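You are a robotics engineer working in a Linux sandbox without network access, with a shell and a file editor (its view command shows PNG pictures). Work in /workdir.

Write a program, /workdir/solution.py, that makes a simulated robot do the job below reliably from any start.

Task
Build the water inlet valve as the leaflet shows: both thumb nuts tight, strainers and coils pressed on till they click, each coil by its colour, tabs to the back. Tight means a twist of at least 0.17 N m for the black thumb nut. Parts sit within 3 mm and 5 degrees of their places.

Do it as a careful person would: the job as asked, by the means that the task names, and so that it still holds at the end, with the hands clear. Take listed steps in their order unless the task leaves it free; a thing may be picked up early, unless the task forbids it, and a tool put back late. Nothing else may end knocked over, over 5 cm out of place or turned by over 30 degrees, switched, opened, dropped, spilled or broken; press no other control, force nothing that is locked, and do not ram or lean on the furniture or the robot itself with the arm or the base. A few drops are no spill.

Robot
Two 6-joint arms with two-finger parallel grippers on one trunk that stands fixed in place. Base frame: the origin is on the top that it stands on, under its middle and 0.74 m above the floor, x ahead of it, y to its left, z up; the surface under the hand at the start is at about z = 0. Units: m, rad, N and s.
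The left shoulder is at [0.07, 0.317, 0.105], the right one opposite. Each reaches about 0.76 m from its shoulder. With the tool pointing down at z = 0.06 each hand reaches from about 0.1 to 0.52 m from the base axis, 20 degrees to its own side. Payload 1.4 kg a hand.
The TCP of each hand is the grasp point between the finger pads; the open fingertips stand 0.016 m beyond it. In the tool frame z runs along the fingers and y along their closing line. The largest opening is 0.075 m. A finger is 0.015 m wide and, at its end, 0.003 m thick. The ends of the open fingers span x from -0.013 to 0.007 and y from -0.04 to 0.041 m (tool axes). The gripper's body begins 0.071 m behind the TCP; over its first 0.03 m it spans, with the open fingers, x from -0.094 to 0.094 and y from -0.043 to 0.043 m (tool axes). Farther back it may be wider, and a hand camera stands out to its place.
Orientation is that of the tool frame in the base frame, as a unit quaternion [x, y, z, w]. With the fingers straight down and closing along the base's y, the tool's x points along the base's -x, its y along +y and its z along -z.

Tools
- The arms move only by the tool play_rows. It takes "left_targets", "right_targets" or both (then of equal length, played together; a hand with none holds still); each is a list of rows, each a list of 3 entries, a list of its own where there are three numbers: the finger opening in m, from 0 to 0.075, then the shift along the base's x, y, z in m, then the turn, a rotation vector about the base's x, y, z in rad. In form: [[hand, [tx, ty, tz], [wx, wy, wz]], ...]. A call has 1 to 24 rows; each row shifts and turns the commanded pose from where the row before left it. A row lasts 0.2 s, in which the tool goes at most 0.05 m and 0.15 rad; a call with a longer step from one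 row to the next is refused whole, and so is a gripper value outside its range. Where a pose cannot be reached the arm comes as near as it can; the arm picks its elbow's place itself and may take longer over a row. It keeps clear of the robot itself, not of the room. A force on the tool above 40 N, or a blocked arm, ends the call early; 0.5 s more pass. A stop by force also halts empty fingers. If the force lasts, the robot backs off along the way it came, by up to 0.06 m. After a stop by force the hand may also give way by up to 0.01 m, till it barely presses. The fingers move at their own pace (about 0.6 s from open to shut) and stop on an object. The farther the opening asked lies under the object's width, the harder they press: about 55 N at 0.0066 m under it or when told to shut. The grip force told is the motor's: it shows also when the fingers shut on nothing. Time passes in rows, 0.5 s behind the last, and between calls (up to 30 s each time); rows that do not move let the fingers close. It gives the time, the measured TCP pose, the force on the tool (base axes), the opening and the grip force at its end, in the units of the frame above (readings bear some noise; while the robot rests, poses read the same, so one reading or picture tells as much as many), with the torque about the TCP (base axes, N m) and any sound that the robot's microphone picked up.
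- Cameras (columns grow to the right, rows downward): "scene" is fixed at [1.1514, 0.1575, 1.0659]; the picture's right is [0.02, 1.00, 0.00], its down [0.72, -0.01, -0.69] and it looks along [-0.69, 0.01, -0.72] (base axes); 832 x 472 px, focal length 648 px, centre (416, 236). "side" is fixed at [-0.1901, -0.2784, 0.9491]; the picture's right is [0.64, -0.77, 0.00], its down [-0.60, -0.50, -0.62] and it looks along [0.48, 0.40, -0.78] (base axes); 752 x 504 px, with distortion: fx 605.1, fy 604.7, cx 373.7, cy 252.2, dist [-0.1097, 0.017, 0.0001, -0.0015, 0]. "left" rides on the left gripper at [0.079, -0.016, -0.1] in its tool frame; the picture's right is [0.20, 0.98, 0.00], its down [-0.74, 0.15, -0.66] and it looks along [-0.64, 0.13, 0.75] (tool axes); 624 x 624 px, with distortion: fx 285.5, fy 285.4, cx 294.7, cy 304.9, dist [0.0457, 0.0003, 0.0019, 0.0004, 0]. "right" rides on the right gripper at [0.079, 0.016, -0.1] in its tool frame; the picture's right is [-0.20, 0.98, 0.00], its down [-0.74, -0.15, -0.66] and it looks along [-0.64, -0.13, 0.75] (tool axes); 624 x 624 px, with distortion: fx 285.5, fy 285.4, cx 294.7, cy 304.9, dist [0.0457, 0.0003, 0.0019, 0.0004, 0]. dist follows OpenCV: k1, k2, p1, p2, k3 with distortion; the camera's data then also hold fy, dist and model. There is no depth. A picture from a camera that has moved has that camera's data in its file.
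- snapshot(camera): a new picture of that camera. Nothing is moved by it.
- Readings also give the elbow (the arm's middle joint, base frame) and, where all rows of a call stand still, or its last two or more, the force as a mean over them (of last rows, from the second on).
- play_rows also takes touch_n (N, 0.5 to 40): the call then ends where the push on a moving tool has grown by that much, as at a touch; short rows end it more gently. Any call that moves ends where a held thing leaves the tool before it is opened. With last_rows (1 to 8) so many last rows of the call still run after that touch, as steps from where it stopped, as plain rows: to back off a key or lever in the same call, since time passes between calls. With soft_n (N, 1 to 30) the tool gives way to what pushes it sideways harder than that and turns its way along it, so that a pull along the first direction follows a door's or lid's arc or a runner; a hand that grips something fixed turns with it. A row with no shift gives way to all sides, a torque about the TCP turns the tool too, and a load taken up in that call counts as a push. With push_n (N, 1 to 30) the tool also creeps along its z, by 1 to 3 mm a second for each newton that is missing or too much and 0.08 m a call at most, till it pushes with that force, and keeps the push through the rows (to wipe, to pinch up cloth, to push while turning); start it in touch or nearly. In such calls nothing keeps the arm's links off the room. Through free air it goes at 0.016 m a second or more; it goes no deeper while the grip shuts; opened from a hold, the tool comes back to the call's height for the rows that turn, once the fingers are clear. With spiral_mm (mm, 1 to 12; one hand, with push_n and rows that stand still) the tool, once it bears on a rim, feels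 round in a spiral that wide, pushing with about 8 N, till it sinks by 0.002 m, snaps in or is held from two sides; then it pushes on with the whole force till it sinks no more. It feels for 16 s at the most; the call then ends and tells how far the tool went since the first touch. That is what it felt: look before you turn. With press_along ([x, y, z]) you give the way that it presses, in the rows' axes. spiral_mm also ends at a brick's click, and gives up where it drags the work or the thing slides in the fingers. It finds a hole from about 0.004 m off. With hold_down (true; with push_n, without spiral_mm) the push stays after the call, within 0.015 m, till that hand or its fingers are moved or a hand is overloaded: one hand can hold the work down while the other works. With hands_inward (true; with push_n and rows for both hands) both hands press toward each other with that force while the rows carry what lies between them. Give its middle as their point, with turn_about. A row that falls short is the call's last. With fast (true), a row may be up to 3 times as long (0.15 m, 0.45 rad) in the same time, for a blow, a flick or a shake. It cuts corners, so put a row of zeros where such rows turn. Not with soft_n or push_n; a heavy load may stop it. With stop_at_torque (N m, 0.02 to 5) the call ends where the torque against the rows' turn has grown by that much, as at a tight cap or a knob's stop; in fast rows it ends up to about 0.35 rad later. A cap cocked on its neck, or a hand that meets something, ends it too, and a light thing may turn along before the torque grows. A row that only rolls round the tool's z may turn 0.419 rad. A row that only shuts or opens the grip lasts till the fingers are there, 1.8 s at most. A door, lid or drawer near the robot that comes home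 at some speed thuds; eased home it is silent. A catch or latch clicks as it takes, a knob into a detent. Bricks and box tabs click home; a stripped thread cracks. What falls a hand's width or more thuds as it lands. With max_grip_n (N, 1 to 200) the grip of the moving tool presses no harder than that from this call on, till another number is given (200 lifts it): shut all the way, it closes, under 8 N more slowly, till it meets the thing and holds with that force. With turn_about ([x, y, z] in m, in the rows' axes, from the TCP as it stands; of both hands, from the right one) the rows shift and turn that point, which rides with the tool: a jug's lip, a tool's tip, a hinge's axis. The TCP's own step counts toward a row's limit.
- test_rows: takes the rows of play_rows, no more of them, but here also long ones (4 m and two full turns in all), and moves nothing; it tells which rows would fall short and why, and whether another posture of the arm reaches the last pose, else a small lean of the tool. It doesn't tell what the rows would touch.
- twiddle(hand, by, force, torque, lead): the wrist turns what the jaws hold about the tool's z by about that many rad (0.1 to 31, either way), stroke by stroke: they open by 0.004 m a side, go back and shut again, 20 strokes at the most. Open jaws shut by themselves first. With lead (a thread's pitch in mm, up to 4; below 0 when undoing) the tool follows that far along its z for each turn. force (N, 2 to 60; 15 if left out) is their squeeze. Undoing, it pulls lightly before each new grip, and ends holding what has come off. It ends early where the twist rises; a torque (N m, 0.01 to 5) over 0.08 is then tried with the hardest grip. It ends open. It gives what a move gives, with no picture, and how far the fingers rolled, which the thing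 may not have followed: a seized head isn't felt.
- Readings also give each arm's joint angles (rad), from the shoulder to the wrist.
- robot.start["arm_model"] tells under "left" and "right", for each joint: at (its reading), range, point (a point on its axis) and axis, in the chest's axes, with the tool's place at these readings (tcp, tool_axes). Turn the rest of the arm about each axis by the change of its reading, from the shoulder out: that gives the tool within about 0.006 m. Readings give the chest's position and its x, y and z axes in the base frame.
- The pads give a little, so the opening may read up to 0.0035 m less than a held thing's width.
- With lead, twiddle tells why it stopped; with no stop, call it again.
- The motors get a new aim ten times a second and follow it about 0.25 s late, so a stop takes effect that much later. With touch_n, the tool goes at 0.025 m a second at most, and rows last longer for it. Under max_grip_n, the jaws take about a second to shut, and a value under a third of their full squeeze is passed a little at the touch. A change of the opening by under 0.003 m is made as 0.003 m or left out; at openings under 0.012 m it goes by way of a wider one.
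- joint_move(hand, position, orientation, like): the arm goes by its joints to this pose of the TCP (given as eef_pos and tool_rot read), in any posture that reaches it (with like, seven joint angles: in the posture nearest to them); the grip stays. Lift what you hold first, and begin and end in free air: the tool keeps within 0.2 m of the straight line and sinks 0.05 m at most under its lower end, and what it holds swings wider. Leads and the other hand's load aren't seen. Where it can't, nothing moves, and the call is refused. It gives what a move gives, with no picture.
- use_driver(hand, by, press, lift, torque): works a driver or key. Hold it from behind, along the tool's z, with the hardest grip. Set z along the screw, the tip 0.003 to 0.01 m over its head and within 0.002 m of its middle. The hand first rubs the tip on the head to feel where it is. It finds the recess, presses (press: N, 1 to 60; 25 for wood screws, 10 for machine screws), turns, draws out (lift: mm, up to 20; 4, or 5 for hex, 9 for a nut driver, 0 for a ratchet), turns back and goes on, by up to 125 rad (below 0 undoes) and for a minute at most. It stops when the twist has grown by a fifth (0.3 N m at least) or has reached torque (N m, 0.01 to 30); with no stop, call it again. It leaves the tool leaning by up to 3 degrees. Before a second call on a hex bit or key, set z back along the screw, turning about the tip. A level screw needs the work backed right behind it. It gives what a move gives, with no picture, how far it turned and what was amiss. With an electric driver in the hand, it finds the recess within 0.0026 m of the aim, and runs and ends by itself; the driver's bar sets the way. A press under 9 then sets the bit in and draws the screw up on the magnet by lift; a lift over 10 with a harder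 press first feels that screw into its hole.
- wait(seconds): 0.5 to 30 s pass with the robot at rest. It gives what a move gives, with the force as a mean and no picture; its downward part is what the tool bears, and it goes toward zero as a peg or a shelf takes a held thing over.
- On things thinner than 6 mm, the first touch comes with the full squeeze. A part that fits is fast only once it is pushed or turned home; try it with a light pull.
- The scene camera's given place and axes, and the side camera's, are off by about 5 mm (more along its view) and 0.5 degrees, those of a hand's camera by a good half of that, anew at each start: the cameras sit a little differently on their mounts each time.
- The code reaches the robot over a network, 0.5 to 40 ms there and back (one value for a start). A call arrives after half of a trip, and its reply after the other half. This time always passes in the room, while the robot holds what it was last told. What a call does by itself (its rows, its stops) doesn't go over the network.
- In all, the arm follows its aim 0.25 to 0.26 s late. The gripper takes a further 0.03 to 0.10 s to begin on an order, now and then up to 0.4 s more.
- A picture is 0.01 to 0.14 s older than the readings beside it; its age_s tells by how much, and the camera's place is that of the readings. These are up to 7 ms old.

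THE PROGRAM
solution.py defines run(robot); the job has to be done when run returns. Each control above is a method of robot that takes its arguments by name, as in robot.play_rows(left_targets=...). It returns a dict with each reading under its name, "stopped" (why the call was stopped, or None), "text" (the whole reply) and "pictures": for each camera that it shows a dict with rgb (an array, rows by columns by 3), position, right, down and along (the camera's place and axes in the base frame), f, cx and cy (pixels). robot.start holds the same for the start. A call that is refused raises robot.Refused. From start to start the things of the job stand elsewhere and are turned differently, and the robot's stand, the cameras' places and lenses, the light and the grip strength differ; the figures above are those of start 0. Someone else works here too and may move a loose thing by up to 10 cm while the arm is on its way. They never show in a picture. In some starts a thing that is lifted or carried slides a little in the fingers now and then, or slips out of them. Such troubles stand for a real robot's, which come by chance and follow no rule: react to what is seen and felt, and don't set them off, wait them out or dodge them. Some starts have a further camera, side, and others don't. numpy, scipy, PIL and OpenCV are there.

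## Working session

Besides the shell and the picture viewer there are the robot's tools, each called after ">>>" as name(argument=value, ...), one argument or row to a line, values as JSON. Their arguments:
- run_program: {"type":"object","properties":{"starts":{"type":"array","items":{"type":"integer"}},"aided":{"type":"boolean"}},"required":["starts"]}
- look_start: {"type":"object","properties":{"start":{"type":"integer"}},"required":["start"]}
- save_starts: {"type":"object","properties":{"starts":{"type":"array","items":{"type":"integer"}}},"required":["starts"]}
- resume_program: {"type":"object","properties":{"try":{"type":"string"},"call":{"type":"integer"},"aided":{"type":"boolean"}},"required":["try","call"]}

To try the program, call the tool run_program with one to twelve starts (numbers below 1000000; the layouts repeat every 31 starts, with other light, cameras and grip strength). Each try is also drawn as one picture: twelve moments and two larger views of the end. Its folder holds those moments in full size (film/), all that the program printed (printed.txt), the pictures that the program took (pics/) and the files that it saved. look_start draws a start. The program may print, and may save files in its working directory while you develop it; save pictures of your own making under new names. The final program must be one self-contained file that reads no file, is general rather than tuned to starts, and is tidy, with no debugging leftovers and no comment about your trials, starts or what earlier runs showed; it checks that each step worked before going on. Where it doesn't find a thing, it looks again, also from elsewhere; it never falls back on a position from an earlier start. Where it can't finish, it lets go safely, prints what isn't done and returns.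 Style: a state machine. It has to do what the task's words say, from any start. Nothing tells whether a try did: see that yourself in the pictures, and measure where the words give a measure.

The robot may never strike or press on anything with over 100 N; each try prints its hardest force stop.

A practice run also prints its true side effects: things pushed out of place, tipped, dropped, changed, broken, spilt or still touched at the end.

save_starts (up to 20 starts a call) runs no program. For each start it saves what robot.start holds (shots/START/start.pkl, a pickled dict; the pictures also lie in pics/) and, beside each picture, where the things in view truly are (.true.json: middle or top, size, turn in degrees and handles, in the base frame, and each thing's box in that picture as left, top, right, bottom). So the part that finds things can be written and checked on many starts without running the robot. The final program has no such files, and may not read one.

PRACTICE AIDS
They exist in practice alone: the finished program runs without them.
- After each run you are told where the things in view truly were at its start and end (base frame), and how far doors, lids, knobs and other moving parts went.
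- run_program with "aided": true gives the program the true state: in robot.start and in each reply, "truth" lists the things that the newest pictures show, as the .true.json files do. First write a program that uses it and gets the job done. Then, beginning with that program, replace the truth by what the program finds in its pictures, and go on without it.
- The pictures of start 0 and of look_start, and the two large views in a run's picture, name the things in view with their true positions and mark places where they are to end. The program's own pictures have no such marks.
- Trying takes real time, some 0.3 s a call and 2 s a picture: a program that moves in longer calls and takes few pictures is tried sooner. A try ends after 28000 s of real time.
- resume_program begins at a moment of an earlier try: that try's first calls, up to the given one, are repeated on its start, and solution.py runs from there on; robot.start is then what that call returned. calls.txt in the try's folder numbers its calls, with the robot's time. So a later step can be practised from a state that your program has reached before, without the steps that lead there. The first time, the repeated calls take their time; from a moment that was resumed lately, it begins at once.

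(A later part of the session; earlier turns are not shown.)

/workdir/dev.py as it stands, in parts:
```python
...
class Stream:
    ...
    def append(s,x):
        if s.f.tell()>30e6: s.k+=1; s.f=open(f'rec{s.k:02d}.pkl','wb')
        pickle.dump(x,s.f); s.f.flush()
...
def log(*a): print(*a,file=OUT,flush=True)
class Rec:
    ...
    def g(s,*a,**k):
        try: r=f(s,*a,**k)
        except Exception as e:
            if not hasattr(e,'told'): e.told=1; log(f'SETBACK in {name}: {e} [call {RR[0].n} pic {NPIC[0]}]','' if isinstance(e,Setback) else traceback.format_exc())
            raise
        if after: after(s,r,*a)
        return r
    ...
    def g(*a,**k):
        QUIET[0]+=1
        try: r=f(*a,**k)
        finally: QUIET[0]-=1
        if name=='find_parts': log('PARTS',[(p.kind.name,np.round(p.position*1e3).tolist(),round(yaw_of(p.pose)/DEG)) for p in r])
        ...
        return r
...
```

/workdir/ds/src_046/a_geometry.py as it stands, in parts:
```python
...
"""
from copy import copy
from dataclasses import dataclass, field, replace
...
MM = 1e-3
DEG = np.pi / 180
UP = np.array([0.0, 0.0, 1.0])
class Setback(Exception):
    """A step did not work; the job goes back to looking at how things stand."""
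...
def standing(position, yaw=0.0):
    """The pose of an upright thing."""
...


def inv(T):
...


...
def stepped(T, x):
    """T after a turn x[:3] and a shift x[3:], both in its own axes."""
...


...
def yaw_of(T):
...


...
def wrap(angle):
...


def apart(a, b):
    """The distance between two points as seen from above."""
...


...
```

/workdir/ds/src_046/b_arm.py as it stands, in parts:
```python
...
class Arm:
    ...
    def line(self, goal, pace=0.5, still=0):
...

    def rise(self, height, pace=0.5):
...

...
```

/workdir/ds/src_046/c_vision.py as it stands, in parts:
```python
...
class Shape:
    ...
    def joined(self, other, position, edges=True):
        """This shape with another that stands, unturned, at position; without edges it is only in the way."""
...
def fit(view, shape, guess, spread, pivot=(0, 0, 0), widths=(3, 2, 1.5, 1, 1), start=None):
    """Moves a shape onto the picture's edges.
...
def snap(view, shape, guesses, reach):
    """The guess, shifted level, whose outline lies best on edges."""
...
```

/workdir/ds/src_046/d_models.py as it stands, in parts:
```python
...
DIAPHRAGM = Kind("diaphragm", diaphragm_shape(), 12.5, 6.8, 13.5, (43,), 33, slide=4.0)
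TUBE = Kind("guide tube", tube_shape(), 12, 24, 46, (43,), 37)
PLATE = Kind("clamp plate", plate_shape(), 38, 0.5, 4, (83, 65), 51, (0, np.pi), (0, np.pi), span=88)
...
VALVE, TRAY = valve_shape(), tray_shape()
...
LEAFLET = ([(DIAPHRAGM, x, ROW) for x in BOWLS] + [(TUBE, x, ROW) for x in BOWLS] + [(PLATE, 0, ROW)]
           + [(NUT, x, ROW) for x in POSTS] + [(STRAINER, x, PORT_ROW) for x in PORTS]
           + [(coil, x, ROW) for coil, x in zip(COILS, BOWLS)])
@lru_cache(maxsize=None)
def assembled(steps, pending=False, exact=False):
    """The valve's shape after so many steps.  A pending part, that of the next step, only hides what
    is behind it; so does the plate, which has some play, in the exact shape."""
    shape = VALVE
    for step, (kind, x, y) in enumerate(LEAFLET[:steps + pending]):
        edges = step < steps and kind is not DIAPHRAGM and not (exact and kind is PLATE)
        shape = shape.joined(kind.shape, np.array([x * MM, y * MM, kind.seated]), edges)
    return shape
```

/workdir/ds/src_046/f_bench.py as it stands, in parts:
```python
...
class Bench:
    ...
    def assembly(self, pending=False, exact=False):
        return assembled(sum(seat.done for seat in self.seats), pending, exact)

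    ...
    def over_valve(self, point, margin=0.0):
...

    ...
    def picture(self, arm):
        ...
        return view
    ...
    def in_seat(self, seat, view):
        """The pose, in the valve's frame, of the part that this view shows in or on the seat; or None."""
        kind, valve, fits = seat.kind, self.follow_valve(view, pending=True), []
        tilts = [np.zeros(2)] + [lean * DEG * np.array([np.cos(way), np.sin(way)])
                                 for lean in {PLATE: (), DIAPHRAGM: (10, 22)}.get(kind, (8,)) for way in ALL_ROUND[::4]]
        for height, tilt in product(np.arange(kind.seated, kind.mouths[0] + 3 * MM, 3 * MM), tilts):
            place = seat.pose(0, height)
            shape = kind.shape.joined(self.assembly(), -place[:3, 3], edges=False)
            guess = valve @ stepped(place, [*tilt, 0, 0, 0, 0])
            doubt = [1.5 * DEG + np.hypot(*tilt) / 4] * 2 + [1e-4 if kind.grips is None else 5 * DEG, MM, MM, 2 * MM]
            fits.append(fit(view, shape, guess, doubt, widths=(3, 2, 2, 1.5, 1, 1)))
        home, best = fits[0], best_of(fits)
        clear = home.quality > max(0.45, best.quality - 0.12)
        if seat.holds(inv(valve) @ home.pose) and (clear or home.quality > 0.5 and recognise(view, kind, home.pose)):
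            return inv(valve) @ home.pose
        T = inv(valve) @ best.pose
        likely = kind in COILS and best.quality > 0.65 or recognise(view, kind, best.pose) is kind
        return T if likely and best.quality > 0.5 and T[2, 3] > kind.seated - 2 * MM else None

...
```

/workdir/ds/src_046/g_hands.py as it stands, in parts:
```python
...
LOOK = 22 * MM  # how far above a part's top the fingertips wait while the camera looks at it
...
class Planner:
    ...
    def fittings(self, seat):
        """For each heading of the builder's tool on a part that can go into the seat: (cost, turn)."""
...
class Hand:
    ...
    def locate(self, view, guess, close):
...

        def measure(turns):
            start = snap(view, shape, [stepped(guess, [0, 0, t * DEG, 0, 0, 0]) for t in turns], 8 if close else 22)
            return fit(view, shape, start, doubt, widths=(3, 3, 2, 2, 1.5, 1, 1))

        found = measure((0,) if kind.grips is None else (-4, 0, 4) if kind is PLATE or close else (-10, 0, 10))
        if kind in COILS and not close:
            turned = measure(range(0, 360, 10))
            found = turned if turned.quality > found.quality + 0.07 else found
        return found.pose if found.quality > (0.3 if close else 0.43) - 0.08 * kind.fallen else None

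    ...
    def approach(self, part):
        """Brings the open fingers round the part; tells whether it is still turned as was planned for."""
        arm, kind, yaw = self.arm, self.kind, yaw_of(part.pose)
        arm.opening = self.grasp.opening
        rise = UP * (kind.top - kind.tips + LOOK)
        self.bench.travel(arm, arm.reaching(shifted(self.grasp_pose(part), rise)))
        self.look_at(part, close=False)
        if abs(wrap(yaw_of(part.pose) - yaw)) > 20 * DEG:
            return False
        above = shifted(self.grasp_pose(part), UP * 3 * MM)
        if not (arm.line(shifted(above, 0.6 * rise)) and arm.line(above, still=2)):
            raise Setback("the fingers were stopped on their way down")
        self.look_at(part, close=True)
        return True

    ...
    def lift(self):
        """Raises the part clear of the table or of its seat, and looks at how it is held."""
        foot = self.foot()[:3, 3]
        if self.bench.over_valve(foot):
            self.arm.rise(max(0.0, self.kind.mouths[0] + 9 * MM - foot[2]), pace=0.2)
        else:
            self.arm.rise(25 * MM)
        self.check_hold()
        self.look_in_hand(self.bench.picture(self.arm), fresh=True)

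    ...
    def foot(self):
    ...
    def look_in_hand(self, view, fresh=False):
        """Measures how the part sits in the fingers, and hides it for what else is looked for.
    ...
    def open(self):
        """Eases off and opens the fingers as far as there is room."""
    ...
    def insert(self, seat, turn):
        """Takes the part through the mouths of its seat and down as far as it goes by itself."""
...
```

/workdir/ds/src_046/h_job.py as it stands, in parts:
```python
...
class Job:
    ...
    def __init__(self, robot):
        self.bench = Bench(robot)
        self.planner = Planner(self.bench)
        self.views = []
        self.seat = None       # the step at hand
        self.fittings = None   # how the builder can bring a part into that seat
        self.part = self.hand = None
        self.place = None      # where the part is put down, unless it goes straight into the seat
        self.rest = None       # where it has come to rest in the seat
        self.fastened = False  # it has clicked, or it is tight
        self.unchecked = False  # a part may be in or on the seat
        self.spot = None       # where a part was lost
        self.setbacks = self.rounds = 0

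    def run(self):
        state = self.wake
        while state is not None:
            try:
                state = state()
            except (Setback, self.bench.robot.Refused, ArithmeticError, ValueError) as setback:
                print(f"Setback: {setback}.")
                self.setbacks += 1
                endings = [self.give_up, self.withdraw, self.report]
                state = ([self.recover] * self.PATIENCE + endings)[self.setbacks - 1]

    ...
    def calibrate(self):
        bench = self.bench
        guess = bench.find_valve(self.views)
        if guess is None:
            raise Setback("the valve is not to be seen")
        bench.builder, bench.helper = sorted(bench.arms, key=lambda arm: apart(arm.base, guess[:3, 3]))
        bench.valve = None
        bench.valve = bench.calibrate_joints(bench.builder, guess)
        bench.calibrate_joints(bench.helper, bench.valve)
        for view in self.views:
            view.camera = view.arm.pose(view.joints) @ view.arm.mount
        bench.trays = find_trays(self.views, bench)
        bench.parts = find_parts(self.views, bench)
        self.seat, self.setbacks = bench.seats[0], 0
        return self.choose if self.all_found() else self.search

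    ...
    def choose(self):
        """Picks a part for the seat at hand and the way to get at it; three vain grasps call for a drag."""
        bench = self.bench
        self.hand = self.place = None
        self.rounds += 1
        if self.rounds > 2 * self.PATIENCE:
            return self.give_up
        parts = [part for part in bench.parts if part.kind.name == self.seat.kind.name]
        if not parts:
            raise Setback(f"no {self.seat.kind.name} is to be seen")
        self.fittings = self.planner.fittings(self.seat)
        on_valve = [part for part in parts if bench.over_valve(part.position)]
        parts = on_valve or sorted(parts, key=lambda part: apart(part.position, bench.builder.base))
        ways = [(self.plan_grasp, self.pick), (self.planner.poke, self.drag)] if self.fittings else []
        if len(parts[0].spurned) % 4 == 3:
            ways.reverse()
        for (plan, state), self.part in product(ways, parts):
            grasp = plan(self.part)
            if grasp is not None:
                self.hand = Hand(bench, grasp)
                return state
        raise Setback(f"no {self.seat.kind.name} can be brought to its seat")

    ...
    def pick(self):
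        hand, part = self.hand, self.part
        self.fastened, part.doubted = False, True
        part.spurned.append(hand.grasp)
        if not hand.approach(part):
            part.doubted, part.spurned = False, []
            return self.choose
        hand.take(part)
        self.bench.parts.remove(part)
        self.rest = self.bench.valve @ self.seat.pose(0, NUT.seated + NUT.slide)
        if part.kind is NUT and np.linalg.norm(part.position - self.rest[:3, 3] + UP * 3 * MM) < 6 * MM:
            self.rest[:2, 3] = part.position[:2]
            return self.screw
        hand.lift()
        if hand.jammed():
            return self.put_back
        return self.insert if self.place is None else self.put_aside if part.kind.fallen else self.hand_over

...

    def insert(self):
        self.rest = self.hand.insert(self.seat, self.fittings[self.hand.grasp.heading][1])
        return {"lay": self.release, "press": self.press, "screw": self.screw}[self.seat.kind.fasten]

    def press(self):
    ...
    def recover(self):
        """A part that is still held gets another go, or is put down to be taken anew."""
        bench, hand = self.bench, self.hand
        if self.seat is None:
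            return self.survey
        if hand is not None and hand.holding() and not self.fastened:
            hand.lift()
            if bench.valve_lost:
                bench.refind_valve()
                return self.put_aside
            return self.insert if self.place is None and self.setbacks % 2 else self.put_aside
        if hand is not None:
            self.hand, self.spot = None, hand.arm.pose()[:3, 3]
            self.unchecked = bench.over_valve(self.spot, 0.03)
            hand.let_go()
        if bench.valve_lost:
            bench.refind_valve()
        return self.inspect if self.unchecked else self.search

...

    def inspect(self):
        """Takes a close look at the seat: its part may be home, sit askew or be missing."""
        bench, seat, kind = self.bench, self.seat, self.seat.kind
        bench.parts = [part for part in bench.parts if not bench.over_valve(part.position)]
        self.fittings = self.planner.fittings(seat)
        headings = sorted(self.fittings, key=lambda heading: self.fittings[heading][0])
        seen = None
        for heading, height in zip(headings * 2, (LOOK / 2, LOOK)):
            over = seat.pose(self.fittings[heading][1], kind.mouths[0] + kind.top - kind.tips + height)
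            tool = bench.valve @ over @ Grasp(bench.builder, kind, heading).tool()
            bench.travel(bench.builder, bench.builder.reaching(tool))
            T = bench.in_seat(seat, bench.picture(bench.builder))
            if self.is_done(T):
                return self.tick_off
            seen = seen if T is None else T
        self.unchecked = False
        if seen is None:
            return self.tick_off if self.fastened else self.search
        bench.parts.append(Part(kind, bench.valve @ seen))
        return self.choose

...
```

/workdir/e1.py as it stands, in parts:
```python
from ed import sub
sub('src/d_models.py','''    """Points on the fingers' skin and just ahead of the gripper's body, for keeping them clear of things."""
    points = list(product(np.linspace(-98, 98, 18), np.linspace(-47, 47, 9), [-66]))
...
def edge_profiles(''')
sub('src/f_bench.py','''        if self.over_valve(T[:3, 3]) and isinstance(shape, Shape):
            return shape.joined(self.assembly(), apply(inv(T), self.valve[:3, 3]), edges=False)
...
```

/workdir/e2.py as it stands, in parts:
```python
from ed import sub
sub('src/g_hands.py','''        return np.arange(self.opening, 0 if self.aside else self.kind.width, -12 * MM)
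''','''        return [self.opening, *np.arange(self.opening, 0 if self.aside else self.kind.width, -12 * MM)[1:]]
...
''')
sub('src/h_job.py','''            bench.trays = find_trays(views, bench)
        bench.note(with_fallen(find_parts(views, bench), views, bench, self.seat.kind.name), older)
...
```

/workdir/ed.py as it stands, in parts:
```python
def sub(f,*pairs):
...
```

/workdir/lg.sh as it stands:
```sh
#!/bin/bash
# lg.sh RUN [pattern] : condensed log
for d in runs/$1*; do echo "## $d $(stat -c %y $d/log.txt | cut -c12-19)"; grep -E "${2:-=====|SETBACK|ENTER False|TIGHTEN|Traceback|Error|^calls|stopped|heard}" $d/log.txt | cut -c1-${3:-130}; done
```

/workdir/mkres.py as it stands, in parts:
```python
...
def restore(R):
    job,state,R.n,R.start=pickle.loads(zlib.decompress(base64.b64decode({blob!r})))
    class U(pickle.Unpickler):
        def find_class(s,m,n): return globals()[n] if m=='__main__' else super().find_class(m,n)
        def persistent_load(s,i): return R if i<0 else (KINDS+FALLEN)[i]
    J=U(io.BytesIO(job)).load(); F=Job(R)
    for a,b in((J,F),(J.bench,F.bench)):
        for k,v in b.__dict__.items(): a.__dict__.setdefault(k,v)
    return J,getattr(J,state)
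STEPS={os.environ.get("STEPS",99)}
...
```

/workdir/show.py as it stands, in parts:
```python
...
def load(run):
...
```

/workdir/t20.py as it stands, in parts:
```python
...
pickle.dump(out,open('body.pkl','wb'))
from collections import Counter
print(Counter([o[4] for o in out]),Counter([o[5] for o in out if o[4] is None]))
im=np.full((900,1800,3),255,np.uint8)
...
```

```bash
cd /workdir; cat runs/0[34]*_start*/log.txt | grep -a SETBACK | sed -E 's/ \[call.*//; s/ at [-+0-9]+ mm//; s/(red|white|blue) coil/coil/' | sort | uniq -c | sort -rn | head -30; python - <<'E'
from show import load
REC,_,S=load('046_start424')
for n in (84,92,93,94,95,100,120,150,len(S)):
    print(n,[(t['centre'],t['tilt']) for t in S[n-1][2]['truth'] if t['name']=='guide tube'])
E
./lg.sh 046_start416 "=====|SETBACK|TAKEN|HELD|SLID|LOWER|ENTER|ALIGNED|RIM|truth|settle False" 150 | awk '/===== guide tube at \+46/{f=1} /===== clamp/{f=0} f' | head -50
```

```text
     63 SETBACK in insert: the clamp plate slipped out of the fingers
     56 SETBACK in insert: the coil slipped out of the fingers
     27 SETBACK in take: the fingers did not get round the clamp plate
     13 SETBACK in pick: the diaphragm is no longer where it was
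     11 SETBACK in take: the fingers did not get round the coil
      8 SETBACK in pick: the coil is no longer where it was
      8 SETBACK in check: the diaphragm is not home
      7 SETBACK in pick: the left arm was stopped on its way
      7 SETBACK in choose: no guide tube is to be seen
      7 SETBACK in choose: no diaphragm can be brought to its seat
      6 SETBACK in pick: the thumb nut is no longer where it was
      6 SETBACK in insert: the guide tube does not go in
      6 SETBACK in drag: matmul: Input operand 1 does not have enough dimensions (has 0, gufunc core with signature (n?,k),(k,m?)->(n?,m?) requires 1)
      5 SETBACK in take: the fingers did not close on the diaphragm
      5 SETBACK in pick: the guide tube is no longer where it was
      4 SETBACK in pick: the clamp plate slipped out of the fingers
      4 SETBACK in choose: no clamp plate can be brought to its seat
      4 SETBACK in align: the clamp plate has swung in the fingers
      3 SETBACK in pick: the strainer is no longer where it was
      3 SETBACK in pick: the coil slipped out of the fingers
      2 SETBACK in insert: the clamp plate does not go in
      2 SETBACK in drag: 'Screened' object has no attribute 'points'
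      2 SETBACK in choose: no clamp plate is to be seen
      2 SETBACK in align: the thumb nut has swung in the fingers
      1 SETBACK in take: the fingers did not get round the diaphragm
      1 SETBACK in take: the fingers did not close on the coil
      1 SETBACK in pick: the fingers were stopped on their way down
      1 SETBACK in pick: the clamp plate is no longer where it was
      1 SETBACK in insert: the rows must be a list of 1 to 24 entries
      1 SETBACK in insert: the guide tube stops short
84 [([0.344, 0.227, 0.06], 0), ([0.298, 0.225, 0.06], 0), ([0.252, 0.222, 0.06], 3)]
92 [([0.344, 0.227, 0.06], 0), ([0.299, 0.225, 0.06], 0), ([0.254, 0.222, 0.06], 2)]
93 [([0.344, 0.227, 0.06], 0), ([0.299, 0.225, 0.06], 0), ([0.256, 0.223, 0.067], 2)]
94 [([0.344, 0.227, 0.06], 0), ([0.299, 0.225, 0.06], 0), ([0.258, 0.222, 0.07], 3)]
95 [([0.344, 0.227, 0.06], 0), ([0.299, 0.225, 0.06], 0), ([0.26, 0.222, 0.069], 8)]
100 [([0.344, 0.227, 0.06], 0), ([0.299, 0.225, 0.06], 0), ([0.267, 0.222, 0.068], 11)]
120 [([0.345, 0.228, 0.06], 0), ([0.299, 0.225, 0.06], 0), ([0.253, 0.222, 0.06], 0)]
150 [([0.346, 0.228, 0.06], 0), ([0.299, 0.225, 0.06], 0), ([0.253, 0.222, 0.06], 0)]
223 [([0.346, 0.228, 0.06], 0), ([0.299, 0.225, 0.06], 0), ([0.267, 0.222, 0.068], 12)]
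===== guide tube at +46 mm call 335 t 463.8 wall 571 left part [323.32 527.59   2.6 ] heading 45 lean 0 cost 0.01 place None
 TAKEN gap 0.0106 held [ 0.97  0.76 40.68] tilt 1.3
 HELD 68 [ 1.24  0.8  40.59] by [ 0.27  0.04 -0.09] [ 0.64  0.41 -0.02]
 ALIGNED [0.84 0.37 2.29] [-0.2  -0.01 -0.11] call 359
 RIM [ 0.46 -0.11 -0.86]
 ENTER False [0.48 0.8  3.45] F [-0.3  0.7 -0.7]
 ALIGNED [ 0.68 -0.13  2.95] [-0.33  0.17 -0.22] call 370
 RIM [ 0.11 -0.03 -0.21]
 ENTER False [-0.2   0.22  1.05] F [ 0.  -0.1  0.7]
 ALIGNED [0.49 0.16 0.8 ] [-0.16  0.62 -0.31] call 376
 RIM [ 0.03 -0.01 -0.05]
 ENTER False [0.36 0.21 1.17] F [ 0.  -0.1  0.4]
 ALIGNED [0.73 0.16 1.17] [-0.13  0.63 -0.31] call 382
 RIM [ 0.01 -0.   -0.02]
 ENTER False [1.03 0.15 2.55] F [ 0.3  0.4 -0.1]
 ALIGNED [0.62 0.11 2.03] [-0.43 -0.04  0.06] call 397
 RIM [ 0.04 -0.01 -0.07]
 ENTER False [0.06 0.19 0.93] F [ 0.7 -0.5 -0.2]
 ALIGNED [ 0.75 -0.16  2.27] [ 0.1  -0.17 -0.14] call 408
 RIM [-0.08  0.02  0.15]
 ENTER False [ 0.7  -0.2   1.94] F [ 0.3  0.2 -0.1]
 ALIGNED [ 0.75 -0.01  2.05] [ 0.48 -0.   -0.15] call 435
 RIM [ 0.01 -0.   -0.02]
 ENTER False [ 1.53 -0.09  3.2 ] F [-0.7 -0.1  0.4]
SETBACK in insert: the guide tube at +46 mm does not go in [call 440 pic 89] 
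 HELD 90 [ 1.24  0.63 40.44] by [-0.56 -0.03  0.91] [ 0.37 -0.13 -0.  ]
 ALIGNED [ 0.69 -0.24  3.38] [-0.18  0.08  0.07] call 451
 RIM [ 0.42 -0.1  -0.8 ]
 ENTER False [ 0.44 -0.14  4.12] F [ 0.5 -0.2  0.6]
 ALIGNED [1.05 0.2  3.  ] [-0.13  0.03 -0.02] call 461
 ENTER True [-0.07  0.31 -5.83] F [-3.   0.5  0. ]
 LOWER short -0.1 F [ 3.5 -1.7  2. ]
   truth guide tube [46.15 14.13 60.  ] yaw 136 tilt 0
```

```bash
cd /workdir; cat > t119.py <<'E'
import sys,re,glob,numpy as np
from show import load
np.set_printoptions(precision=1,suppress=True)
for run in sys.argv[1:]:
    REC,_,S=load(run); cur=None
    for l in open(glob.glob(f'runs/{run}*')[0]+'/log.txt'):
        if l.startswith('====='): cur=l.split(' at ')[0][6:]
        if cur!='clamp plate': continue
        m=re.match(r' ALIGNED (.*) call (\d+)',l)
        if m:
            n=int(m[2])
            while REC[n][0]!='snapshot': n-=1
            T=REC[n][2]['truth']; g=lambda nm:[t for t in T if t['name']==nm]
            try: v,p=g('valve body')[0],g('clamp plate')[0]
            except: continue
            a=np.radians(v['yaw']); R=np.array([[np.cos(a),np.sin(a),0],[-np.sin(a),np.cos(a),0],[0,0,1]])
            f=lambda t:R@(np.array(t['centre'])-[*v['centre'][:2],0])*1e3
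            print(run[-3:],m[2],n,m[1],'| plate',f(p)-[-.8,14,85],p['tilt'],(p['yaw']-v['yaw']),'tubes',[t['tilt'] for t in g('guide tube')],end=' ')
        if l.startswith(' ENTER'): print(l.strip()[6:34])
        if l[:5] in(' HELD',' SLID','SETBA'): print(l.strip()[:100])
E
python t119.py 046_start424 041_start393 046_start425
```

```text
HELD 76 [ 0.36 -0.39 13.32] by [ 0.18 -0.41 -0.14] [-0.41 -0.17  0.  ]
HELD 80 [ 0.18  0.19 17.34] by [0.15 0.21 0.23] [ 0.49 -0.76  0.04]
424 427 427 [ 0.35 -0.31  2.77] [-0.05 -0.1  -0.11] | plate [-45.6  -1.6   1. ] 3 0.0 tubes [0, 0, 3] False [ 6.18 -0.12  4.74] F 
424 528 528 [0.43 0.22 2.47] [0.14 0.   0.01] | plate [-45.6  -0.6   2. ] 2 0.0 tubes [0, 0, 0] True [ 1.55  0.26 -3.41] F [
SLID 92 [-0.6   0.1  18.26] by [-0.78 -0.1   0.91] [ -0.35 -15.34   0.2 ]
SETBACK in align: the clamp plate has swung in the fingers [call 531 pic 92]
HELD 93 [-0.71  0.19 18.8 ] by [-0.11  0.09  0.55] [ 0.09  0.72 -0.08]
SETBACK in align: the clamp plate has swung in the fingers [call 536 pic 94]
HELD 95 [-0.65  0.14 18.55] by [ 0.06 -0.05 -0.25] [ 0.28 -0.28  0.1 ]
HELD 99 [-0.41  0.23 17.28] by [-0.07  0.25  0.16] [ 0.49 -0.46  0.17]
424 735 718 [-6.48 -0.53  5.09] [ 0.25  1.29 -0.03] | plate [-52.5   0.8  10. ] 5 0.0 tubes [0, 0, 10] False [-1.94 -0.8   6.11] F 
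424 827 827 [0.19 0.11 2.36] [ 0.23 -0.3   0.1 ] | plate [-45.6  -0.6   4. ] 2 0.0 tubes [0, 0, 0] False [6.35 0.3  3.12] F [-0
424 924 924 [ 0.28 -0.13  2.75] [ 0.15 -0.13  0.1 ] | plate [-45.6  -1.6   3. ] 1 0.0 tubes [0, 0, 0] False [ 5.11 -0.06  2.42] F 
424 1072 1055 [2.89 0.1  2.14] [-0.36 -0.89 -0.03] | plate [-44.6  -1.6   2. ] 2 0.0 tubes [0, 0, 0] False [ 8.23 -0.2   1.32] F 
424 1220 1203 [3.65 0.11 2.42] [ 0.06 -0.83  0.05] | plate [-43.6  -0.7   2. ] 2 0.0 tubes [0, 0, 0] False [ 9.02 -0.63  1.75] F 
424 1368 1351 [3.48 0.04 2.17] [-0.35 -0.66  0.01] | plate [-41.7  -2.8   3. ] 1 0.0 tubes [0, 0, 0] False [ 8.01 -0.19  0.49] F 
424 1516 1499 [3.84 0.26 1.63] [ 0.03 -0.58  0.03] | plate [-44.6  -0.6   2. ] 1 0.0 tubes [0, 0, 0] False [ 8.44 -0.23  0.11] F 
SETBACK in insert: the clamp plate at +0 mm does not go in [call 1520 pic 153]
HELD 154 [-0.37  0.13 16.88] by [ 0.04 -0.09 -0.4 ] [-0.12 -0.15  0.06]
424 1668 1651 [3.41 1.84 1.92] [-0.2  -0.67  0.19] | plate [-43.6  -1.7   2. ] 1 0.0 tubes [0, 0, 0] False [8.38 1.93 1.45] F [ 0
424 1816 1799 [2.27 0.11 1.62] [-0.07 -0.12  0.09] | plate [-43.6  -1.7   2. ] 1 0.0 tubes [0, 0, 0] False [6.95 0.31 0.32] F [1.
424 1964 1947 [2.98 0.2  2.12] [ 0.26 -0.61  0.08] | plate [-42.6  -1.7   1. ] 2 0.0 tubes [0, 0, 0] False [8.02 0.48 1.33] F [-0
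424 2112 2095 [3.73 0.33 1.88] [ 0.12 -0.77  0.03] | plate [-42.7  -2.7   1. ] 2 0.0 tubes [0, 0, 0] False [10.35  0.04  1.59] F 
424 2260 2243 [2.66 0.25 1.84] [ 0.28 -0.45  0.03] | plate [-42.6  -1.7   1. ] 1 0.0 tubes [0, 0, 0] False [7.25 0.09 0.49] F [ 0
424 2408 2391 [4.17 0.54 2.22] [-0.25 -1.62  0.04] | plate [-42.7  -2.7   2. ] 1 0.0 tubes [0, 0, 0] False [6.98 0.63 0.5 ] F [ 0
424 2556 2539 [3.3  0.06 1.24] [-0.29 -0.65  0.03] | plate [-42.7  -2.7   2. ] 1 0.0 tubes [0, 0, 0] False [5.83 0.17 0.27] F [ 0
SETBACK in insert: the clamp plate at +0 mm does not go in [call 2560 pic 210]
HELD 211 [-0.37  0.15 16.78] by [-0.01  0.02 -0.1 ] [-0.32  0.09  0.01]
SLID 212 [-0.39  0.16 17.65] by [-0.01  0.01  0.88] [ 0.6  -1.86  0.03]
HELD 215 [-1.84  0.15 16.98] by [-0.13  0.18 -0.19] [ 0.44 -1.12  0.38]
424 2634 2634 [0.6  0.17 3.  ] [ 0.4  -0.19 -0.11] | plate [-45.6  -0.6   2. ] 2 0.0 tubes [0, 0, 0] True [ 1.42  0.18 -7.49] F [
SLID 219 [-2.61  0.14 17.06] by [-0.77 -0.01  0.09] [ -0.77 -14.12  -0.12]
SETBACK in align: the clamp plate has swung in the fingers [call 2638 pic 219]
HELD 220 [-2.65  0.21 17.26] by [-0.04  0.06  0.19] [ 0.08  0.16 -0.01]
SETBACK in align: the clamp plate has swung in the fingers [call 2643 pic 221]
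HELD 222 [-2.64  0.19 17.3 ] by [ 0.01 -0.02  0.04] [ 0.11  0.52 -0.09]
HELD 77 [-0.1  -0.27 13.37] by [-0.1  -0.3  -0.35] [-0.77 -0.57  0.02]
HELD 81 [-0.23  0.22 16.96] by [0.09 0.23 0.19] [ 0.53 -0.76  0.07]
393 430 430 [ 0.38 -0.    1.94] [-0.48 -0.07 -0.02] | plate [ 0.5 -1.   3. ] 0 0.0 tubes [0, 0, 0] True [ 0.1  -0.02 -7.68] F [
393 433 433 [0.2  0.28 1.26] [ 0.17  0.69 -0.03] | plate [  0.5   0.  -16. ] 1 0.0 tubes [0, 0, 0] True [-0.05  0.09 -6.79] F [
HELD 80 [ 0.39 -0.36 12.04] by [ 0.12 -0.38 -0.43] [-0.29  0.02 -0.39]
HELD 84 [-0.89  0.17 16.88] by [0.12 0.21 0.13] [ 0.81 -1.09  0.14]
425 432 432 [ 0.34 -0.16  2.1 ] [-0.32  0.16  0.14] | plate [ 0.9 -0.6  3. ] 1 0.0 tubes [0, 0, 0] True [-0.65 -0.3  -6.15] F [
425 439 439 [ 0.19 -0.32  1.94] [-0.16 -0.61  0.06] | plate [  0.9  -0.6 -15. ] 1 0.0 tubes [0, 0, 0] True [-0.86 -0.41 -6.88] F [
```

```bash
cd /workdir; ./lg.sh 046_start424 "fit.*plate" 150 | head -8; python - <<'E'
from show import load
REC,_,S=load('046_start424')
for n in (74,75,76,77,78,79,80):
    print(n,[(t['centre'],t['yaw']) for t in S[n-1][2]['truth'] if t['name']=='clamp plate'])
E
python show.py 046_start424 77,78,79 0.85 -; cat runs/0[34]*_start*/log.txt | grep -a "fit.*clamp plate" | sed -E 's/.*q=([0-9.]+).*/\1/' | sort -n | awk '{a[NR]=$1} END{for(i=0;i<=20;i++) printf "%s ",a[int(1+(NR-1)*i/20)]; print NR}'
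```

```text
## runs/046_start424 03:48:35
   fit#74 clamp plate q=0.93 n=184 at [359.58 -94.39  12.98] tilt 0.7 moved [ 0.35  0.74 -1.76] [-0.12 -0.07  0.01]
   fit#75 clamp plate q=0.94 n=183 at [358.59 -93.65  12.87] tilt 0.7 moved [-0.12 -0.07 -0.11] [-0.12 -0.05  0.17]
   fit#78 clamp plate q=0.64 n=166 at [158.94  21.75   0.36] tilt 0.7 moved [ 0.65  0.77 -5.36] [-0.7  -0.1   0.21]
   fit#79 clamp plate q=0.63 n=180 at [157.66  21.13   0.57] tilt 0.7 moved [0.08 0.31 0.21] [ 0.03  0.38 -0.1 ]
   fit#97 clamp plate q=0.61 n=190 at [149.49   0.5    0.29] tilt 0.5 moved [ 0.24  0.27 -0.62] [-0.49  0.15 -0.01]
   fit#98 clamp plate q=0.62 n=182 at [149.62   0.53   0.67] tilt 0.7 moved [0.12 0.03 0.38] [0.04 0.38 0.02]
   fit#213 clamp plate q=0.59 n=186 at [148.22   0.41   0.79] tilt 0.5 moved [ 0.03 -0.67 -0.27] [-0.3   0.44 -0.32]
74 [([0.354, -0.1, 0.018], -90.0)]
75 [([0.354, -0.1, 0.018], -90.0)]
76 [([0.352, -0.102, 0.031], -90.0)]
77 [([0.148, 0.002, 0.022], -91.0)]
78 [([0.16, 0.064, 0.002], -90.0)]
79 [([0.16, 0.064, 0.002], -90.0)]
80 [([0.161, 0.061, 0.019], -90.0)]
0.07 0.75 0.79 0.82 0.83 0.85 0.87 0.87 0.89 0.89 0.90 0.91 0.91 0.92 0.92 0.93 0.93 0.94 0.95 0.97 0.99 485
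```

View /workdir/v/s.png

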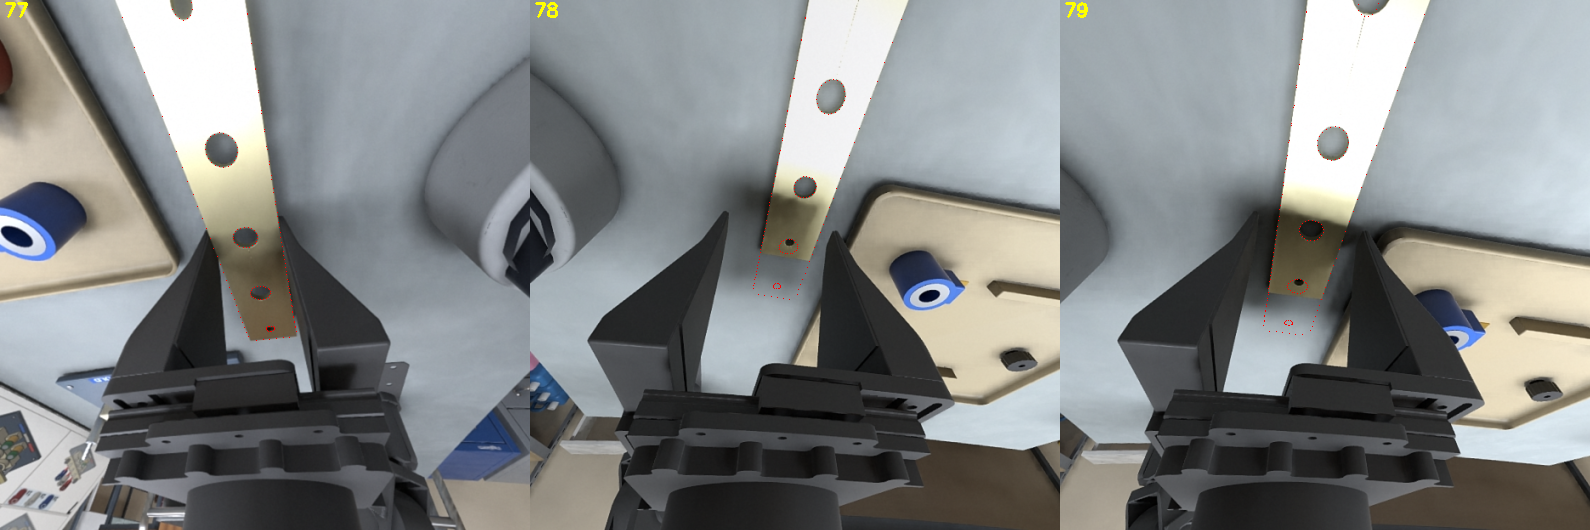

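```bash
cd /workdir; head -22 src/a_geometry.py; python - <<'E'
from ed import sub
sub('src/g_hands.py',
'''        def measure(turns):
            start = snap(view, shape, [stepped(guess, [0, 0, t * DEG, 0, 0, 0]) for t in turns], 8 if close else 22)
            return fit(view, shape, start, doubt, widths=(3, 3, 2, 2, 1.5, 1, 1))

        found = measure((0,) if kind.grips is None else (-4, 0, 4) if kind is PLATE or close else (-10, 0, 10))
        if kind in COILS and not close:
            turned = measure(range(0, 360, 10))
            found = turned if turned.quality > found.quality + 0.07 else found
''','''        def measure(T, turns, slides=(0,), reach=8 if close else 22):
            guesses = [stepped(T, [0, 0, turn * DEG, slide * MM, 0, 0]) for turn, slide in product(turns, slides)]
            return fit(view, shape, snap(view, shape, guesses, reach), doubt, widths=(3, 3, 2, 2, 1.5, 1, 1))

        found = measure(guess, (0,) if kind.grips is None else (-4, 0, 4) if kind is PLATE or close else (-10, 0, 10))
        rival = found
        if kind in COILS and not close:
            rival = measure(guess, range(0, 360, 10))
        elif kind is PLATE and not close:  # its sides and some of its holes match also where it is slid along
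            rival = measure(found.pose, (0,), range(-99, 100, 3), 4)
        found = rival if rival.quality > found.quality + 0.07 else found
''',
'''tells whether it is still turned as was planned for."""
        arm, kind, yaw = self.arm, self.kind, yaw_of(part.pose)''','''tells whether it still lies as was planned for."""
        arm, kind, planned = self.arm, self.kind, part.pose''',
'''        if abs(wrap(yaw_of(part.pose) - yaw)) > 20 * DEG:''',
'''        if abs(wrap(yaw_of(part.pose) - yaw_of(planned))) > 20 * DEG or apart(part.position, planned[:3, 3]) > 15 * MM:''',
'''        if self.bench.over_valve(foot):
            self.arm.rise(max(0.0, self.kind.mouths[0] + 9 * MM - foot[2]), pace=0.2)
        else:
            self.arm.rise(25 * MM)
''','''        rise = max(0.0, self.kind.mouths[0] + 9 * MM - foot[2])
        if not self.bench.over_valve(foot):
            self.arm.rise(25 * MM)
        elif self.kind is PLATE:  # unless it is levelled on the way, it may jam on a tube and take that along
            self.look_in_hand(self.bench.picture(self.arm), fresh=True)
            self.arm.line(standing(foot + UP * rise, yaw_of(self.foot())) @ inv(self.held), pace=0.2, still=2)
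        else:
            self.arm.rise(rise, pace=0.2)
''')
sub('src/d_models.py','''def assembled(steps, pending=False, exact=False):
    """The valve's shape after so many steps.  A pending part, that of the next step, only hides what
    is behind it; so does the plate, which has some play, in the exact shape."""
    shape = VALVE
    for step, (kind, x, y) in enumerate(LEAFLET[:steps + pending]):
        edges = step < steps and kind is not DIAPHRAGM and not (exact and kind is PLATE)
        shape = shape.joined(kind.shape, np.array([x * MM, y * MM, kind.seated]), edges)
''','''def assembled(done, pending=False, exact=False):
    """The valve's shape with the steps that are done.  A pending part, that of the next step, only hides
    what is behind it; so does the plate, which has some play, in the exact shape."""
    shape = VALVE
    for step, (kind, x, y) in enumerate(LEAFLET):
        if done[step] or pending and all(done[:step]):
            edges = done[step] and kind is not DIAPHRAGM and not (exact and kind is PLATE)
            shape = shape.joined(kind.shape, np.array([x * MM, y * MM, kind.seated]), edges)
''')
sub('src/f_bench.py','''assembled(sum(seat.done for seat in self.seats), pending, exact)''','''assembled(tuple(seat.done for seat in self.seats), pending, exact)''',
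'''            fits.append(fit(view, shape, guess, doubt, widths=(3, 2, 2, 1.5, 1, 1)))
''','''            guesses = [guess] + [snap(view, shape, [guess], 40)] * bool(kind is TUBE and height > kind.seated + 4 * MM)
            fits += [fit(view, shape, guess, doubt, widths=(3, 2, 2, 1.5, 1, 1)) for guess in guesses]
''')
sub('src/h_job.py',
'''        self.setbacks = self.rounds = 0

    def run''','''        self.doubtful = []     # seats that are to be checked once more
        self.setbacks, self.rounds = Counter(), Counter()  # for each seat

    def run''',
'''                self.setbacks += 1
''','''                self.setbacks[self.seat] += 1
''','[self.setbacks - 1]','[self.setbacks[self.seat] - 1]',
'''        self.seat, self.setbacks = bench.seats[0], 0
''','''        self.seat = bench.seats[0]
''',
'''        self.rounds += 1
        if self.rounds > 2 * self.PATIENCE:
            return self.give_up
        parts = [part for part in bench.parts if part.kind.name == self.seat.kind.name]
        if not parts:
            raise Setback(f"no {self.seat.kind.name} is to be seen")
        self.fittings = self.planner.fittings(self.seat)
        on_valve = [part for part in parts if bench.over_valve(part.position)]
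''','''        parts = [part for part in bench.parts if part.kind.name == self.seat.kind.name]
        if not parts:
            raise Setback(f"no {self.seat.kind.name} is to be seen")
        on_valve = [part for part in parts if bench.over_valve(part.position)]
        if self.doubtful and self.seat.kind is PLATE and not on_valve:
            return self.review
        self.rounds[self.seat] += 1
        if self.rounds[self.seat] > 3 * self.PATIENCE:
            return self.give_up
        self.fittings = self.planner.fittings(self.seat)
''',
'''            part.doubted, part.spurned = False, []
''','''            part.doubted, part.spurned = False, part.spurned[:-1]
''',
'''    def insert(self):
''','''    def insert(self):
        if self.seat.kind is PLATE:
            self.doubtful = [seat for seat in self.bench.seats if seat.kind is TUBE]
''',
'''        self.setbacks = self.rounds = 0
        waiting''','''        waiting''',
'''self.setbacks % 2''','''self.setbacks[self.seat] % 2''',
'''    def inspect(self):
''','''    def review(self):
        """The tubes stand loose till the plate is on, so a mishap with it may have unseated one."""
        self.seat = self.doubtful.pop()
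        self.seat.done, self.unchecked = False, True
        return self.inspect

    def inspect(self):
''',
'''        for heading, height in zip(headings * 2, (LOOK / 2, LOOK)):
''','''        for heading, height in zip(headings * 2, LOOK * bench.chance.uniform([0.4, 0.8], [0.7, 1.3])):
''',
'''        self.unchecked = False
        if seen is None:
''','''        self.unchecked = seen is None
        if seen is None:
''')
sub('src/a_geometry.py','from copy import copy','from collections import Counter\nfrom copy import copy')
E
sed -i 's/    return J,getattr(J,state)/    if isinstance(J.setbacks,int): J.setbacks,J.rounds=Counter(),Counter()\n    return J,getattr(J,state)/' mkres.py
STEPS=1 python mkres.py 046_start424 382; (python mkres.py 046_start424 531 >/dev/null; python mkres.py 046_start424 560; STEPS=1 python mkres.py 046_start424 382)
```

```text
"""Builds the water inlet valve: diaphragms, guide tubes, clamp plate, nuts, strainers, coils.

Things are found in the hand cameras' pictures by fitting outline models.  The arm nearer to the
valve builds; the other one hands over what lies beyond its reach by setting it down between them.
Lengths are metres, except in the shape models, which are written in millimetres.
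"""
from copy import copy
from dataclasses import dataclass, field, replace
from functools import lru_cache
from itertools import islice, product

import cv2
import numpy as np
from scipy.optimize import least_squares
from scipy.spatial.transform import Rotation

MM = 1e-3
DEG = np.pi / 180
UP = np.array([0.0, 0.0, 1.0])


class Setback(Exception):
resume at call 382 state pick
resume at call 566 state choose
resume at call 382 state pick
```

>>> resume_program(
  try="046_start424",
  call=382,
  aided=true,
)

```text
start 424: the program ran to its end; ended at 574 s after 39 calls; force stops 0; side effects: none; picture: runs/047_start424/film.png
truly, at the start (base frame, m): valve body middle [0.3, 0.211, 0.033], turned 3.0 degrees; diaphragm middle [0.111, 0.463, 0.007], turned -74.0 degrees; guide tube middle [0.326, 0.53, 0.027], turned -90.0 degrees; diaphragm middle [0.256, 0.46, 0.011], turned -90.0 degrees; guide tube middle [0.326, 0.46, 0.027], turned -90.0 degrees; diaphragm middle [0.256, 0.39, 0.011], turned -90.0 degrees; guide tube middle [0.326, 0.39, 0.027], turned -90.0 degrees; clamp plate middle [0.354, -0.1, 0.018], turned -90.0 degrees; black thumb nut middle [0.421, -0.04, 0.011], turned -90.0 degrees; strainer middle [0.396, 0.475, 0.013], turned -90.0 degrees; black thumb nut middle [0.421, -0.12, 0.011], turned -90.0 degrees; strainer middle [0.396, 0.405, 0.013], turned -90.0 degrees; red coil middle [0.239, -0.093, 0.019], turned -24.0 degrees; white coil middle [0.26, -0.172, 0.019], turned -90.0 degrees; blue coil middle [0.26, -0.028, 0.019], turned -90.0 degrees; coil tray middle [0.334, -0.1, 0.008], turned -90.0 degrees
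truly, at the end (base frame, m): valve body middle [0.3, 0.211, 0.033], turned 3.0 degrees; diaphragm middle [0.253, 0.222, 0.04], turned 139.0 degrees; guide tube middle [0.345, 0.227, 0.06], turned 155.0 degrees; diaphragm middle [0.344, 0.227, 0.04], turned 153.0 degrees; guide tube middle [0.298, 0.225, 0.06], turned 153.0 degrees; diaphragm middle [0.299, 0.225, 0.04], turned 170.0 degrees; guide tube middle [0.253, 0.223, 0.06], turned 172.0 degrees; clamp plate middle [0.292, 0.187, 0.041], turned 2.0 degrees; black thumb nut middle [0.421, -0.04, 0.011], turned -90.0 degrees; strainer middle [0.396, 0.475, 0.013], turned -90.0 degrees; black thumb nut middle [0.421, -0.12, 0.011], turned -90.0 degrees; strainer middle [0.396, 0.405, 0.013], turned -90.0 degrees; red coil middle [0.239, -0.093, 0.019], turned -24.0 degrees; white coil middle [0.259, -0.172, 0.019], turned -90.0 degrees; blue coil middle [0.259, -0.028, 0.019], turned -90.0 degrees; seal tray middle [0.334, 0.46, 0.007], turned -90.0 degrees
Setback: the clamp plate slipped out of the fingers.
Not done: thumb nut at -88 mm, thumb nut at +88 mm, strainer at -23 mm, strainer at +23 mm, red coil at -46 mm, white coil at +0 mm, blue coil at +46 mm.
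```

```bash
cd /workdir; ./lg.sh 047_start424 "=====|SETBACK|DRAGG|TAKEN|HELD|SLID|LOWER|ENTER|fit.*plate" 170; STEPS=4 python mkres.py 046_start424 560
```

```text
## runs/047_start424 04:07:04
   fit#1 clamp plate q=0.62 n=166 at [158.69  21.99  -0.12] tilt 0.5 moved [ 0.37  1.1  -5.84] [-0.5  -0.05  0.21]
   fit#1 clamp plate q=0.94 n=123 at [158.59  67.95  -0.71] tilt 0.7 moved [-0.2  -0.14 -0.19] [-0.22 -0.05 -0.02]
===== clamp plate at +0 mm call 389 t 531.2 wall 430 left part [158.59  67.95  -0.71] heading 180 lean 0 cost 0.04 place None
   fit#2 clamp plate q=0.93 n=190 at [157.99  67.31   0.62] tilt 0.7 moved [-0.31  0.72  1.33] [0.23 0.54 0.04]
   fit#2 clamp plate q=0.93 n=190 at [157.98  67.31   0.65] tilt 0.9 moved [-0.01  0.    0.02] [ 0.02  0.31 -0.  ]
   fit#3 clamp plate q=0.93 n=180 at [158.23  67.06   0.57] tilt 1.0 moved [-0.25 -0.35 -0.05] [-0.01  0.42 -0.03]
 TAKEN gap 0.0374 held [-0.6  -0.04 17.24] tilt 0.3
 HELD 4 [-0.51  0.16 17.29] by [0.09 0.2  0.05] [ 0.85 -0.68  0.22]
SETBACK in insert: the clamp plate slipped out of the fingers [call 410 pic 4] 
resume at call 566 state choose
```

>>> resume_program(
  try="046_start424",
  call=566,
  aided=true,
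)

```text
start 424: the program ran to its end; ended at 1539 s after 485 calls; force stops 0; side effects: none; picture: runs/048_start424/film.png
truly, at the start (base frame, m): valve body middle [0.3, 0.211, 0.033], turned 3.0 degrees; diaphragm middle [0.111, 0.463, 0.007], turned -74.0 degrees; guide tube middle [0.326, 0.53, 0.027], turned -90.0 degrees; diaphragm middle [0.256, 0.46, 0.011], turned -90.0 degrees; guide tube middle [0.326, 0.46, 0.027], turned -90.0 degrees; diaphragm middle [0.256, 0.39, 0.011], turned -90.0 degrees; guide tube middle [0.326, 0.39, 0.027], turned -90.0 degrees; clamp plate middle [0.354, -0.1, 0.018], turned -90.0 degrees; black thumb nut middle [0.421, -0.04, 0.011], turned -90.0 degrees; strainer middle [0.396, 0.475, 0.013], turned -90.0 degrees; black thumb nut middle [0.421, -0.12, 0.011], turned -90.0 degrees; strainer middle [0.396, 0.405, 0.013], turned -90.0 degrees; red coil middle [0.239, -0.093, 0.019], turned -24.0 degrees; white coil middle [0.26, -0.172, 0.019], turned -90.0 degrees; blue coil middle [0.26, -0.028, 0.019], turned -90.0 degrees; coil tray middle [0.334, -0.1, 0.008], turned -90.0 degrees
truly, at the end (base frame, m): valve body middle [0.3, 0.211, 0.033], turned 3.0 degrees; diaphragm middle [0.253, 0.222, 0.04], turned 142.0 degrees; guide tube middle [0.345, 0.228, 0.06], turned 155.0 degrees; guide tube middle [0.299, 0.225, 0.06], turned 154.0 degrees; guide tube middle [0.265, 0.112, 0.012], turned 19.0 degrees; clamp plate middle [0.298, 0.225, 0.053], turned 3.0 degrees; black thumb nut middle [0.211, 0.22, 0.061], turned 100.0 degrees; strainer middle [0.396, 0.475, 0.013], turned -90.0 degrees; black thumb nut middle [0.387, 0.23, 0.061], turned -53.0 degrees; strainer middle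 [0.278, 0.181, 0.034], turned 94.0 degrees; red coil middle [0.239, -0.093, 0.019], turned -24.0 degrees; white coil middle [0.259, -0.172, 0.019], turned -90.0 degrees; blue coil middle [0.259, -0.028, 0.019], turned -90.0 degrees; seal tray middle [0.334, 0.46, 0.007], turned -90.0 degrees; valve leaflet middle [0.591, 0.238, 0.133], turned -92.0 degrees; coil tray middle [0.334, -0.1, 0.008], turned -90.0 degrees
Not done: strainer at +23 mm, red coil at -46 mm, white coil at +0 mm, blue coil at +46 mm.
```

```bash
cd /workdir; ./lg.sh 048_start424 "=====|SETBACK|DRAGG|TAKEN|HELD|SLID|LOWER|ENTER|INSEAT|truth|fit.*(plate|scree)" 170; STEPS=4 python mkres.py 046_start424 531
```

```text
## runs/048_start424 04:33:52
===== clamp plate at +0 mm call 569 t 0 wall 396 left part [149.96   2.36   0.92] heading 180 lean 0 cost 0.02 place None
   fit#1 clamp plate q=0.60 n=188 at [149.67   2.24   0.41] tilt 0.6 moved [ 0.37 -0.63 -0.51] [-0.55  0.33  0.06]
   fit#1 clamp plate q=0.95 n=141 at [149.3   48.29   0.07] tilt 0.9 moved [0.2  0.03 0.09] [-0.04  0.28  0.01]
===== clamp plate at +0 mm call 575 t 730.5 wall 399 left part [149.3   48.29   0.07] heading 180 lean 0 cost 0.03 place None
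   fit#2 clamp plate q=0.92 n=186 at [148.86  48.05   0.89] tilt 0.8 moved [-0.02  0.5   0.82] [ 0.2   0.13 -0.13]
   fit#2 clamp plate q=0.92 n=186 at [148.86  48.06   0.9 ] tilt 0.9 moved [-0.    0.    0.01] [0.01 0.08 0.  ]
   fit#3 clamp plate q=0.94 n=180 at [149.7   47.92   0.81] tilt 1.0 moved [-0.14 -0.34 -0.08] [-0.12  0.13  0.08]
 TAKEN gap 0.0378 held [-1.05 -0.05 17.02] tilt 0.7
 HELD 4 [-1.14  0.28 17.33] by [-0.1   0.32  0.31] [ 0.82 -1.09 -0.02]
 ENTER True [-0.27  0.03 -8.93] F [-1.7  0.6 -2.2]
 ENTER True [ 0.03 -0.21 -6.33] F [-1.6  0.6  1.3]
 LOWER short -0.4 F [0.6 0.3 1.9]
 INSEAT 10 [-0.22 -0.23 -1.22] [ 0.37 -0.56  0.06]
   truth clamp plate [-1.32 13.09 53.  ] yaw 0 tilt 0
===== thumb nut at -88 mm call 636 t 799.6 wall 495 left part [421.74 -33.05   4.74] heading 60 lean 0 cost 1.29 place None
 TAKEN gap 0.0237 held [-0.26 -0.07 18.92] tilt 0.5
 HELD 13 [-0.84  0.02 19.96] by [-0.58  0.09  1.04] [-0.14  0.15  0.  ]
 ENTER False [ 0.8  -0.13  5.55] F [0.4 0.  0.8]
 ENTER True [-1.32  0.23 -5.34] F [-1.5  0.2  1.1]
 LOWER short 0.8 F [ 0.6 -0.4  3.2]
 INSEAT 19 [-0.73 -0.05  0.96] [ 0.33  0.16 -0.  ]
   truth black thumb nut [-88.41  13.65  61.  ] yaw 97 tilt 0
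===== thumb nut at +88 mm call 812 t 1118.3 wall 974 right part [ 427.44 -113.17    3.26] heading 0 lean 0.23 cost 0.94 place (array([150.,   6.]), 75)
 TAKEN gap 0.0237 held [ 1.59 -0.08 20.06] tilt 0.8
 HELD 22 [ 0.39 -0.31 20.58] by [-1.2  -0.23  0.52] [ 0.14 -0.22 -0.04]
 LOWER short 4.8 F [-0.2  0.   4.8]
===== thumb nut at +88 mm call 843 t 1161.3 wall 1011 left part [148.98   2.57   3.33] heading 210 lean 0 cost 0.01 place None
 TAKEN gap 0.0237 held [ 0.07  0.04 20.09] tilt 0.1
 HELD 26 [-0.27  0.17 20.21] by [-0.34  0.14  0.12] [0.18 0.   0.  ]
 ENTER True [-0.27  0.16 -4.56] F [-2.  -0.2  2.1]
 LOWER short 1.6 F [ 1.6 -1.5  2.5]
 INSEAT 29 [-0.44  0.06  0.94] [0.01 0.67 0.  ]
   truth black thumb nut [87.88 14.42 61.  ] yaw -56 tilt 0
===== strainer at -23 mm call 1001 t 1466.6 wall 1503 left part [394.06 412.18   2.31] heading 90 lean 0 cost 0.18 place None
 TAKEN gap 0.023 held [ 0.11  0.26 26.99] tilt 0.7
 HELD 32 [-0.2   0.5  27.06] by [-0.32  0.24  0.07] [-0.11 -0.05  0.  ]
 ENTER True [-0.92  0.29 -5.19] F [-1.6  1.4  1.2]
 LOWER short 0.5 F [ 1.3 -1.   1.2]
 INSEAT 36 [ 0.07 -0.29 -1.08] [ 0.76  0.12 -0.  ]
   truth strainer [-23.54 -28.81  34.  ] yaw 91 tilt 0
resume at call 531 state recover
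```

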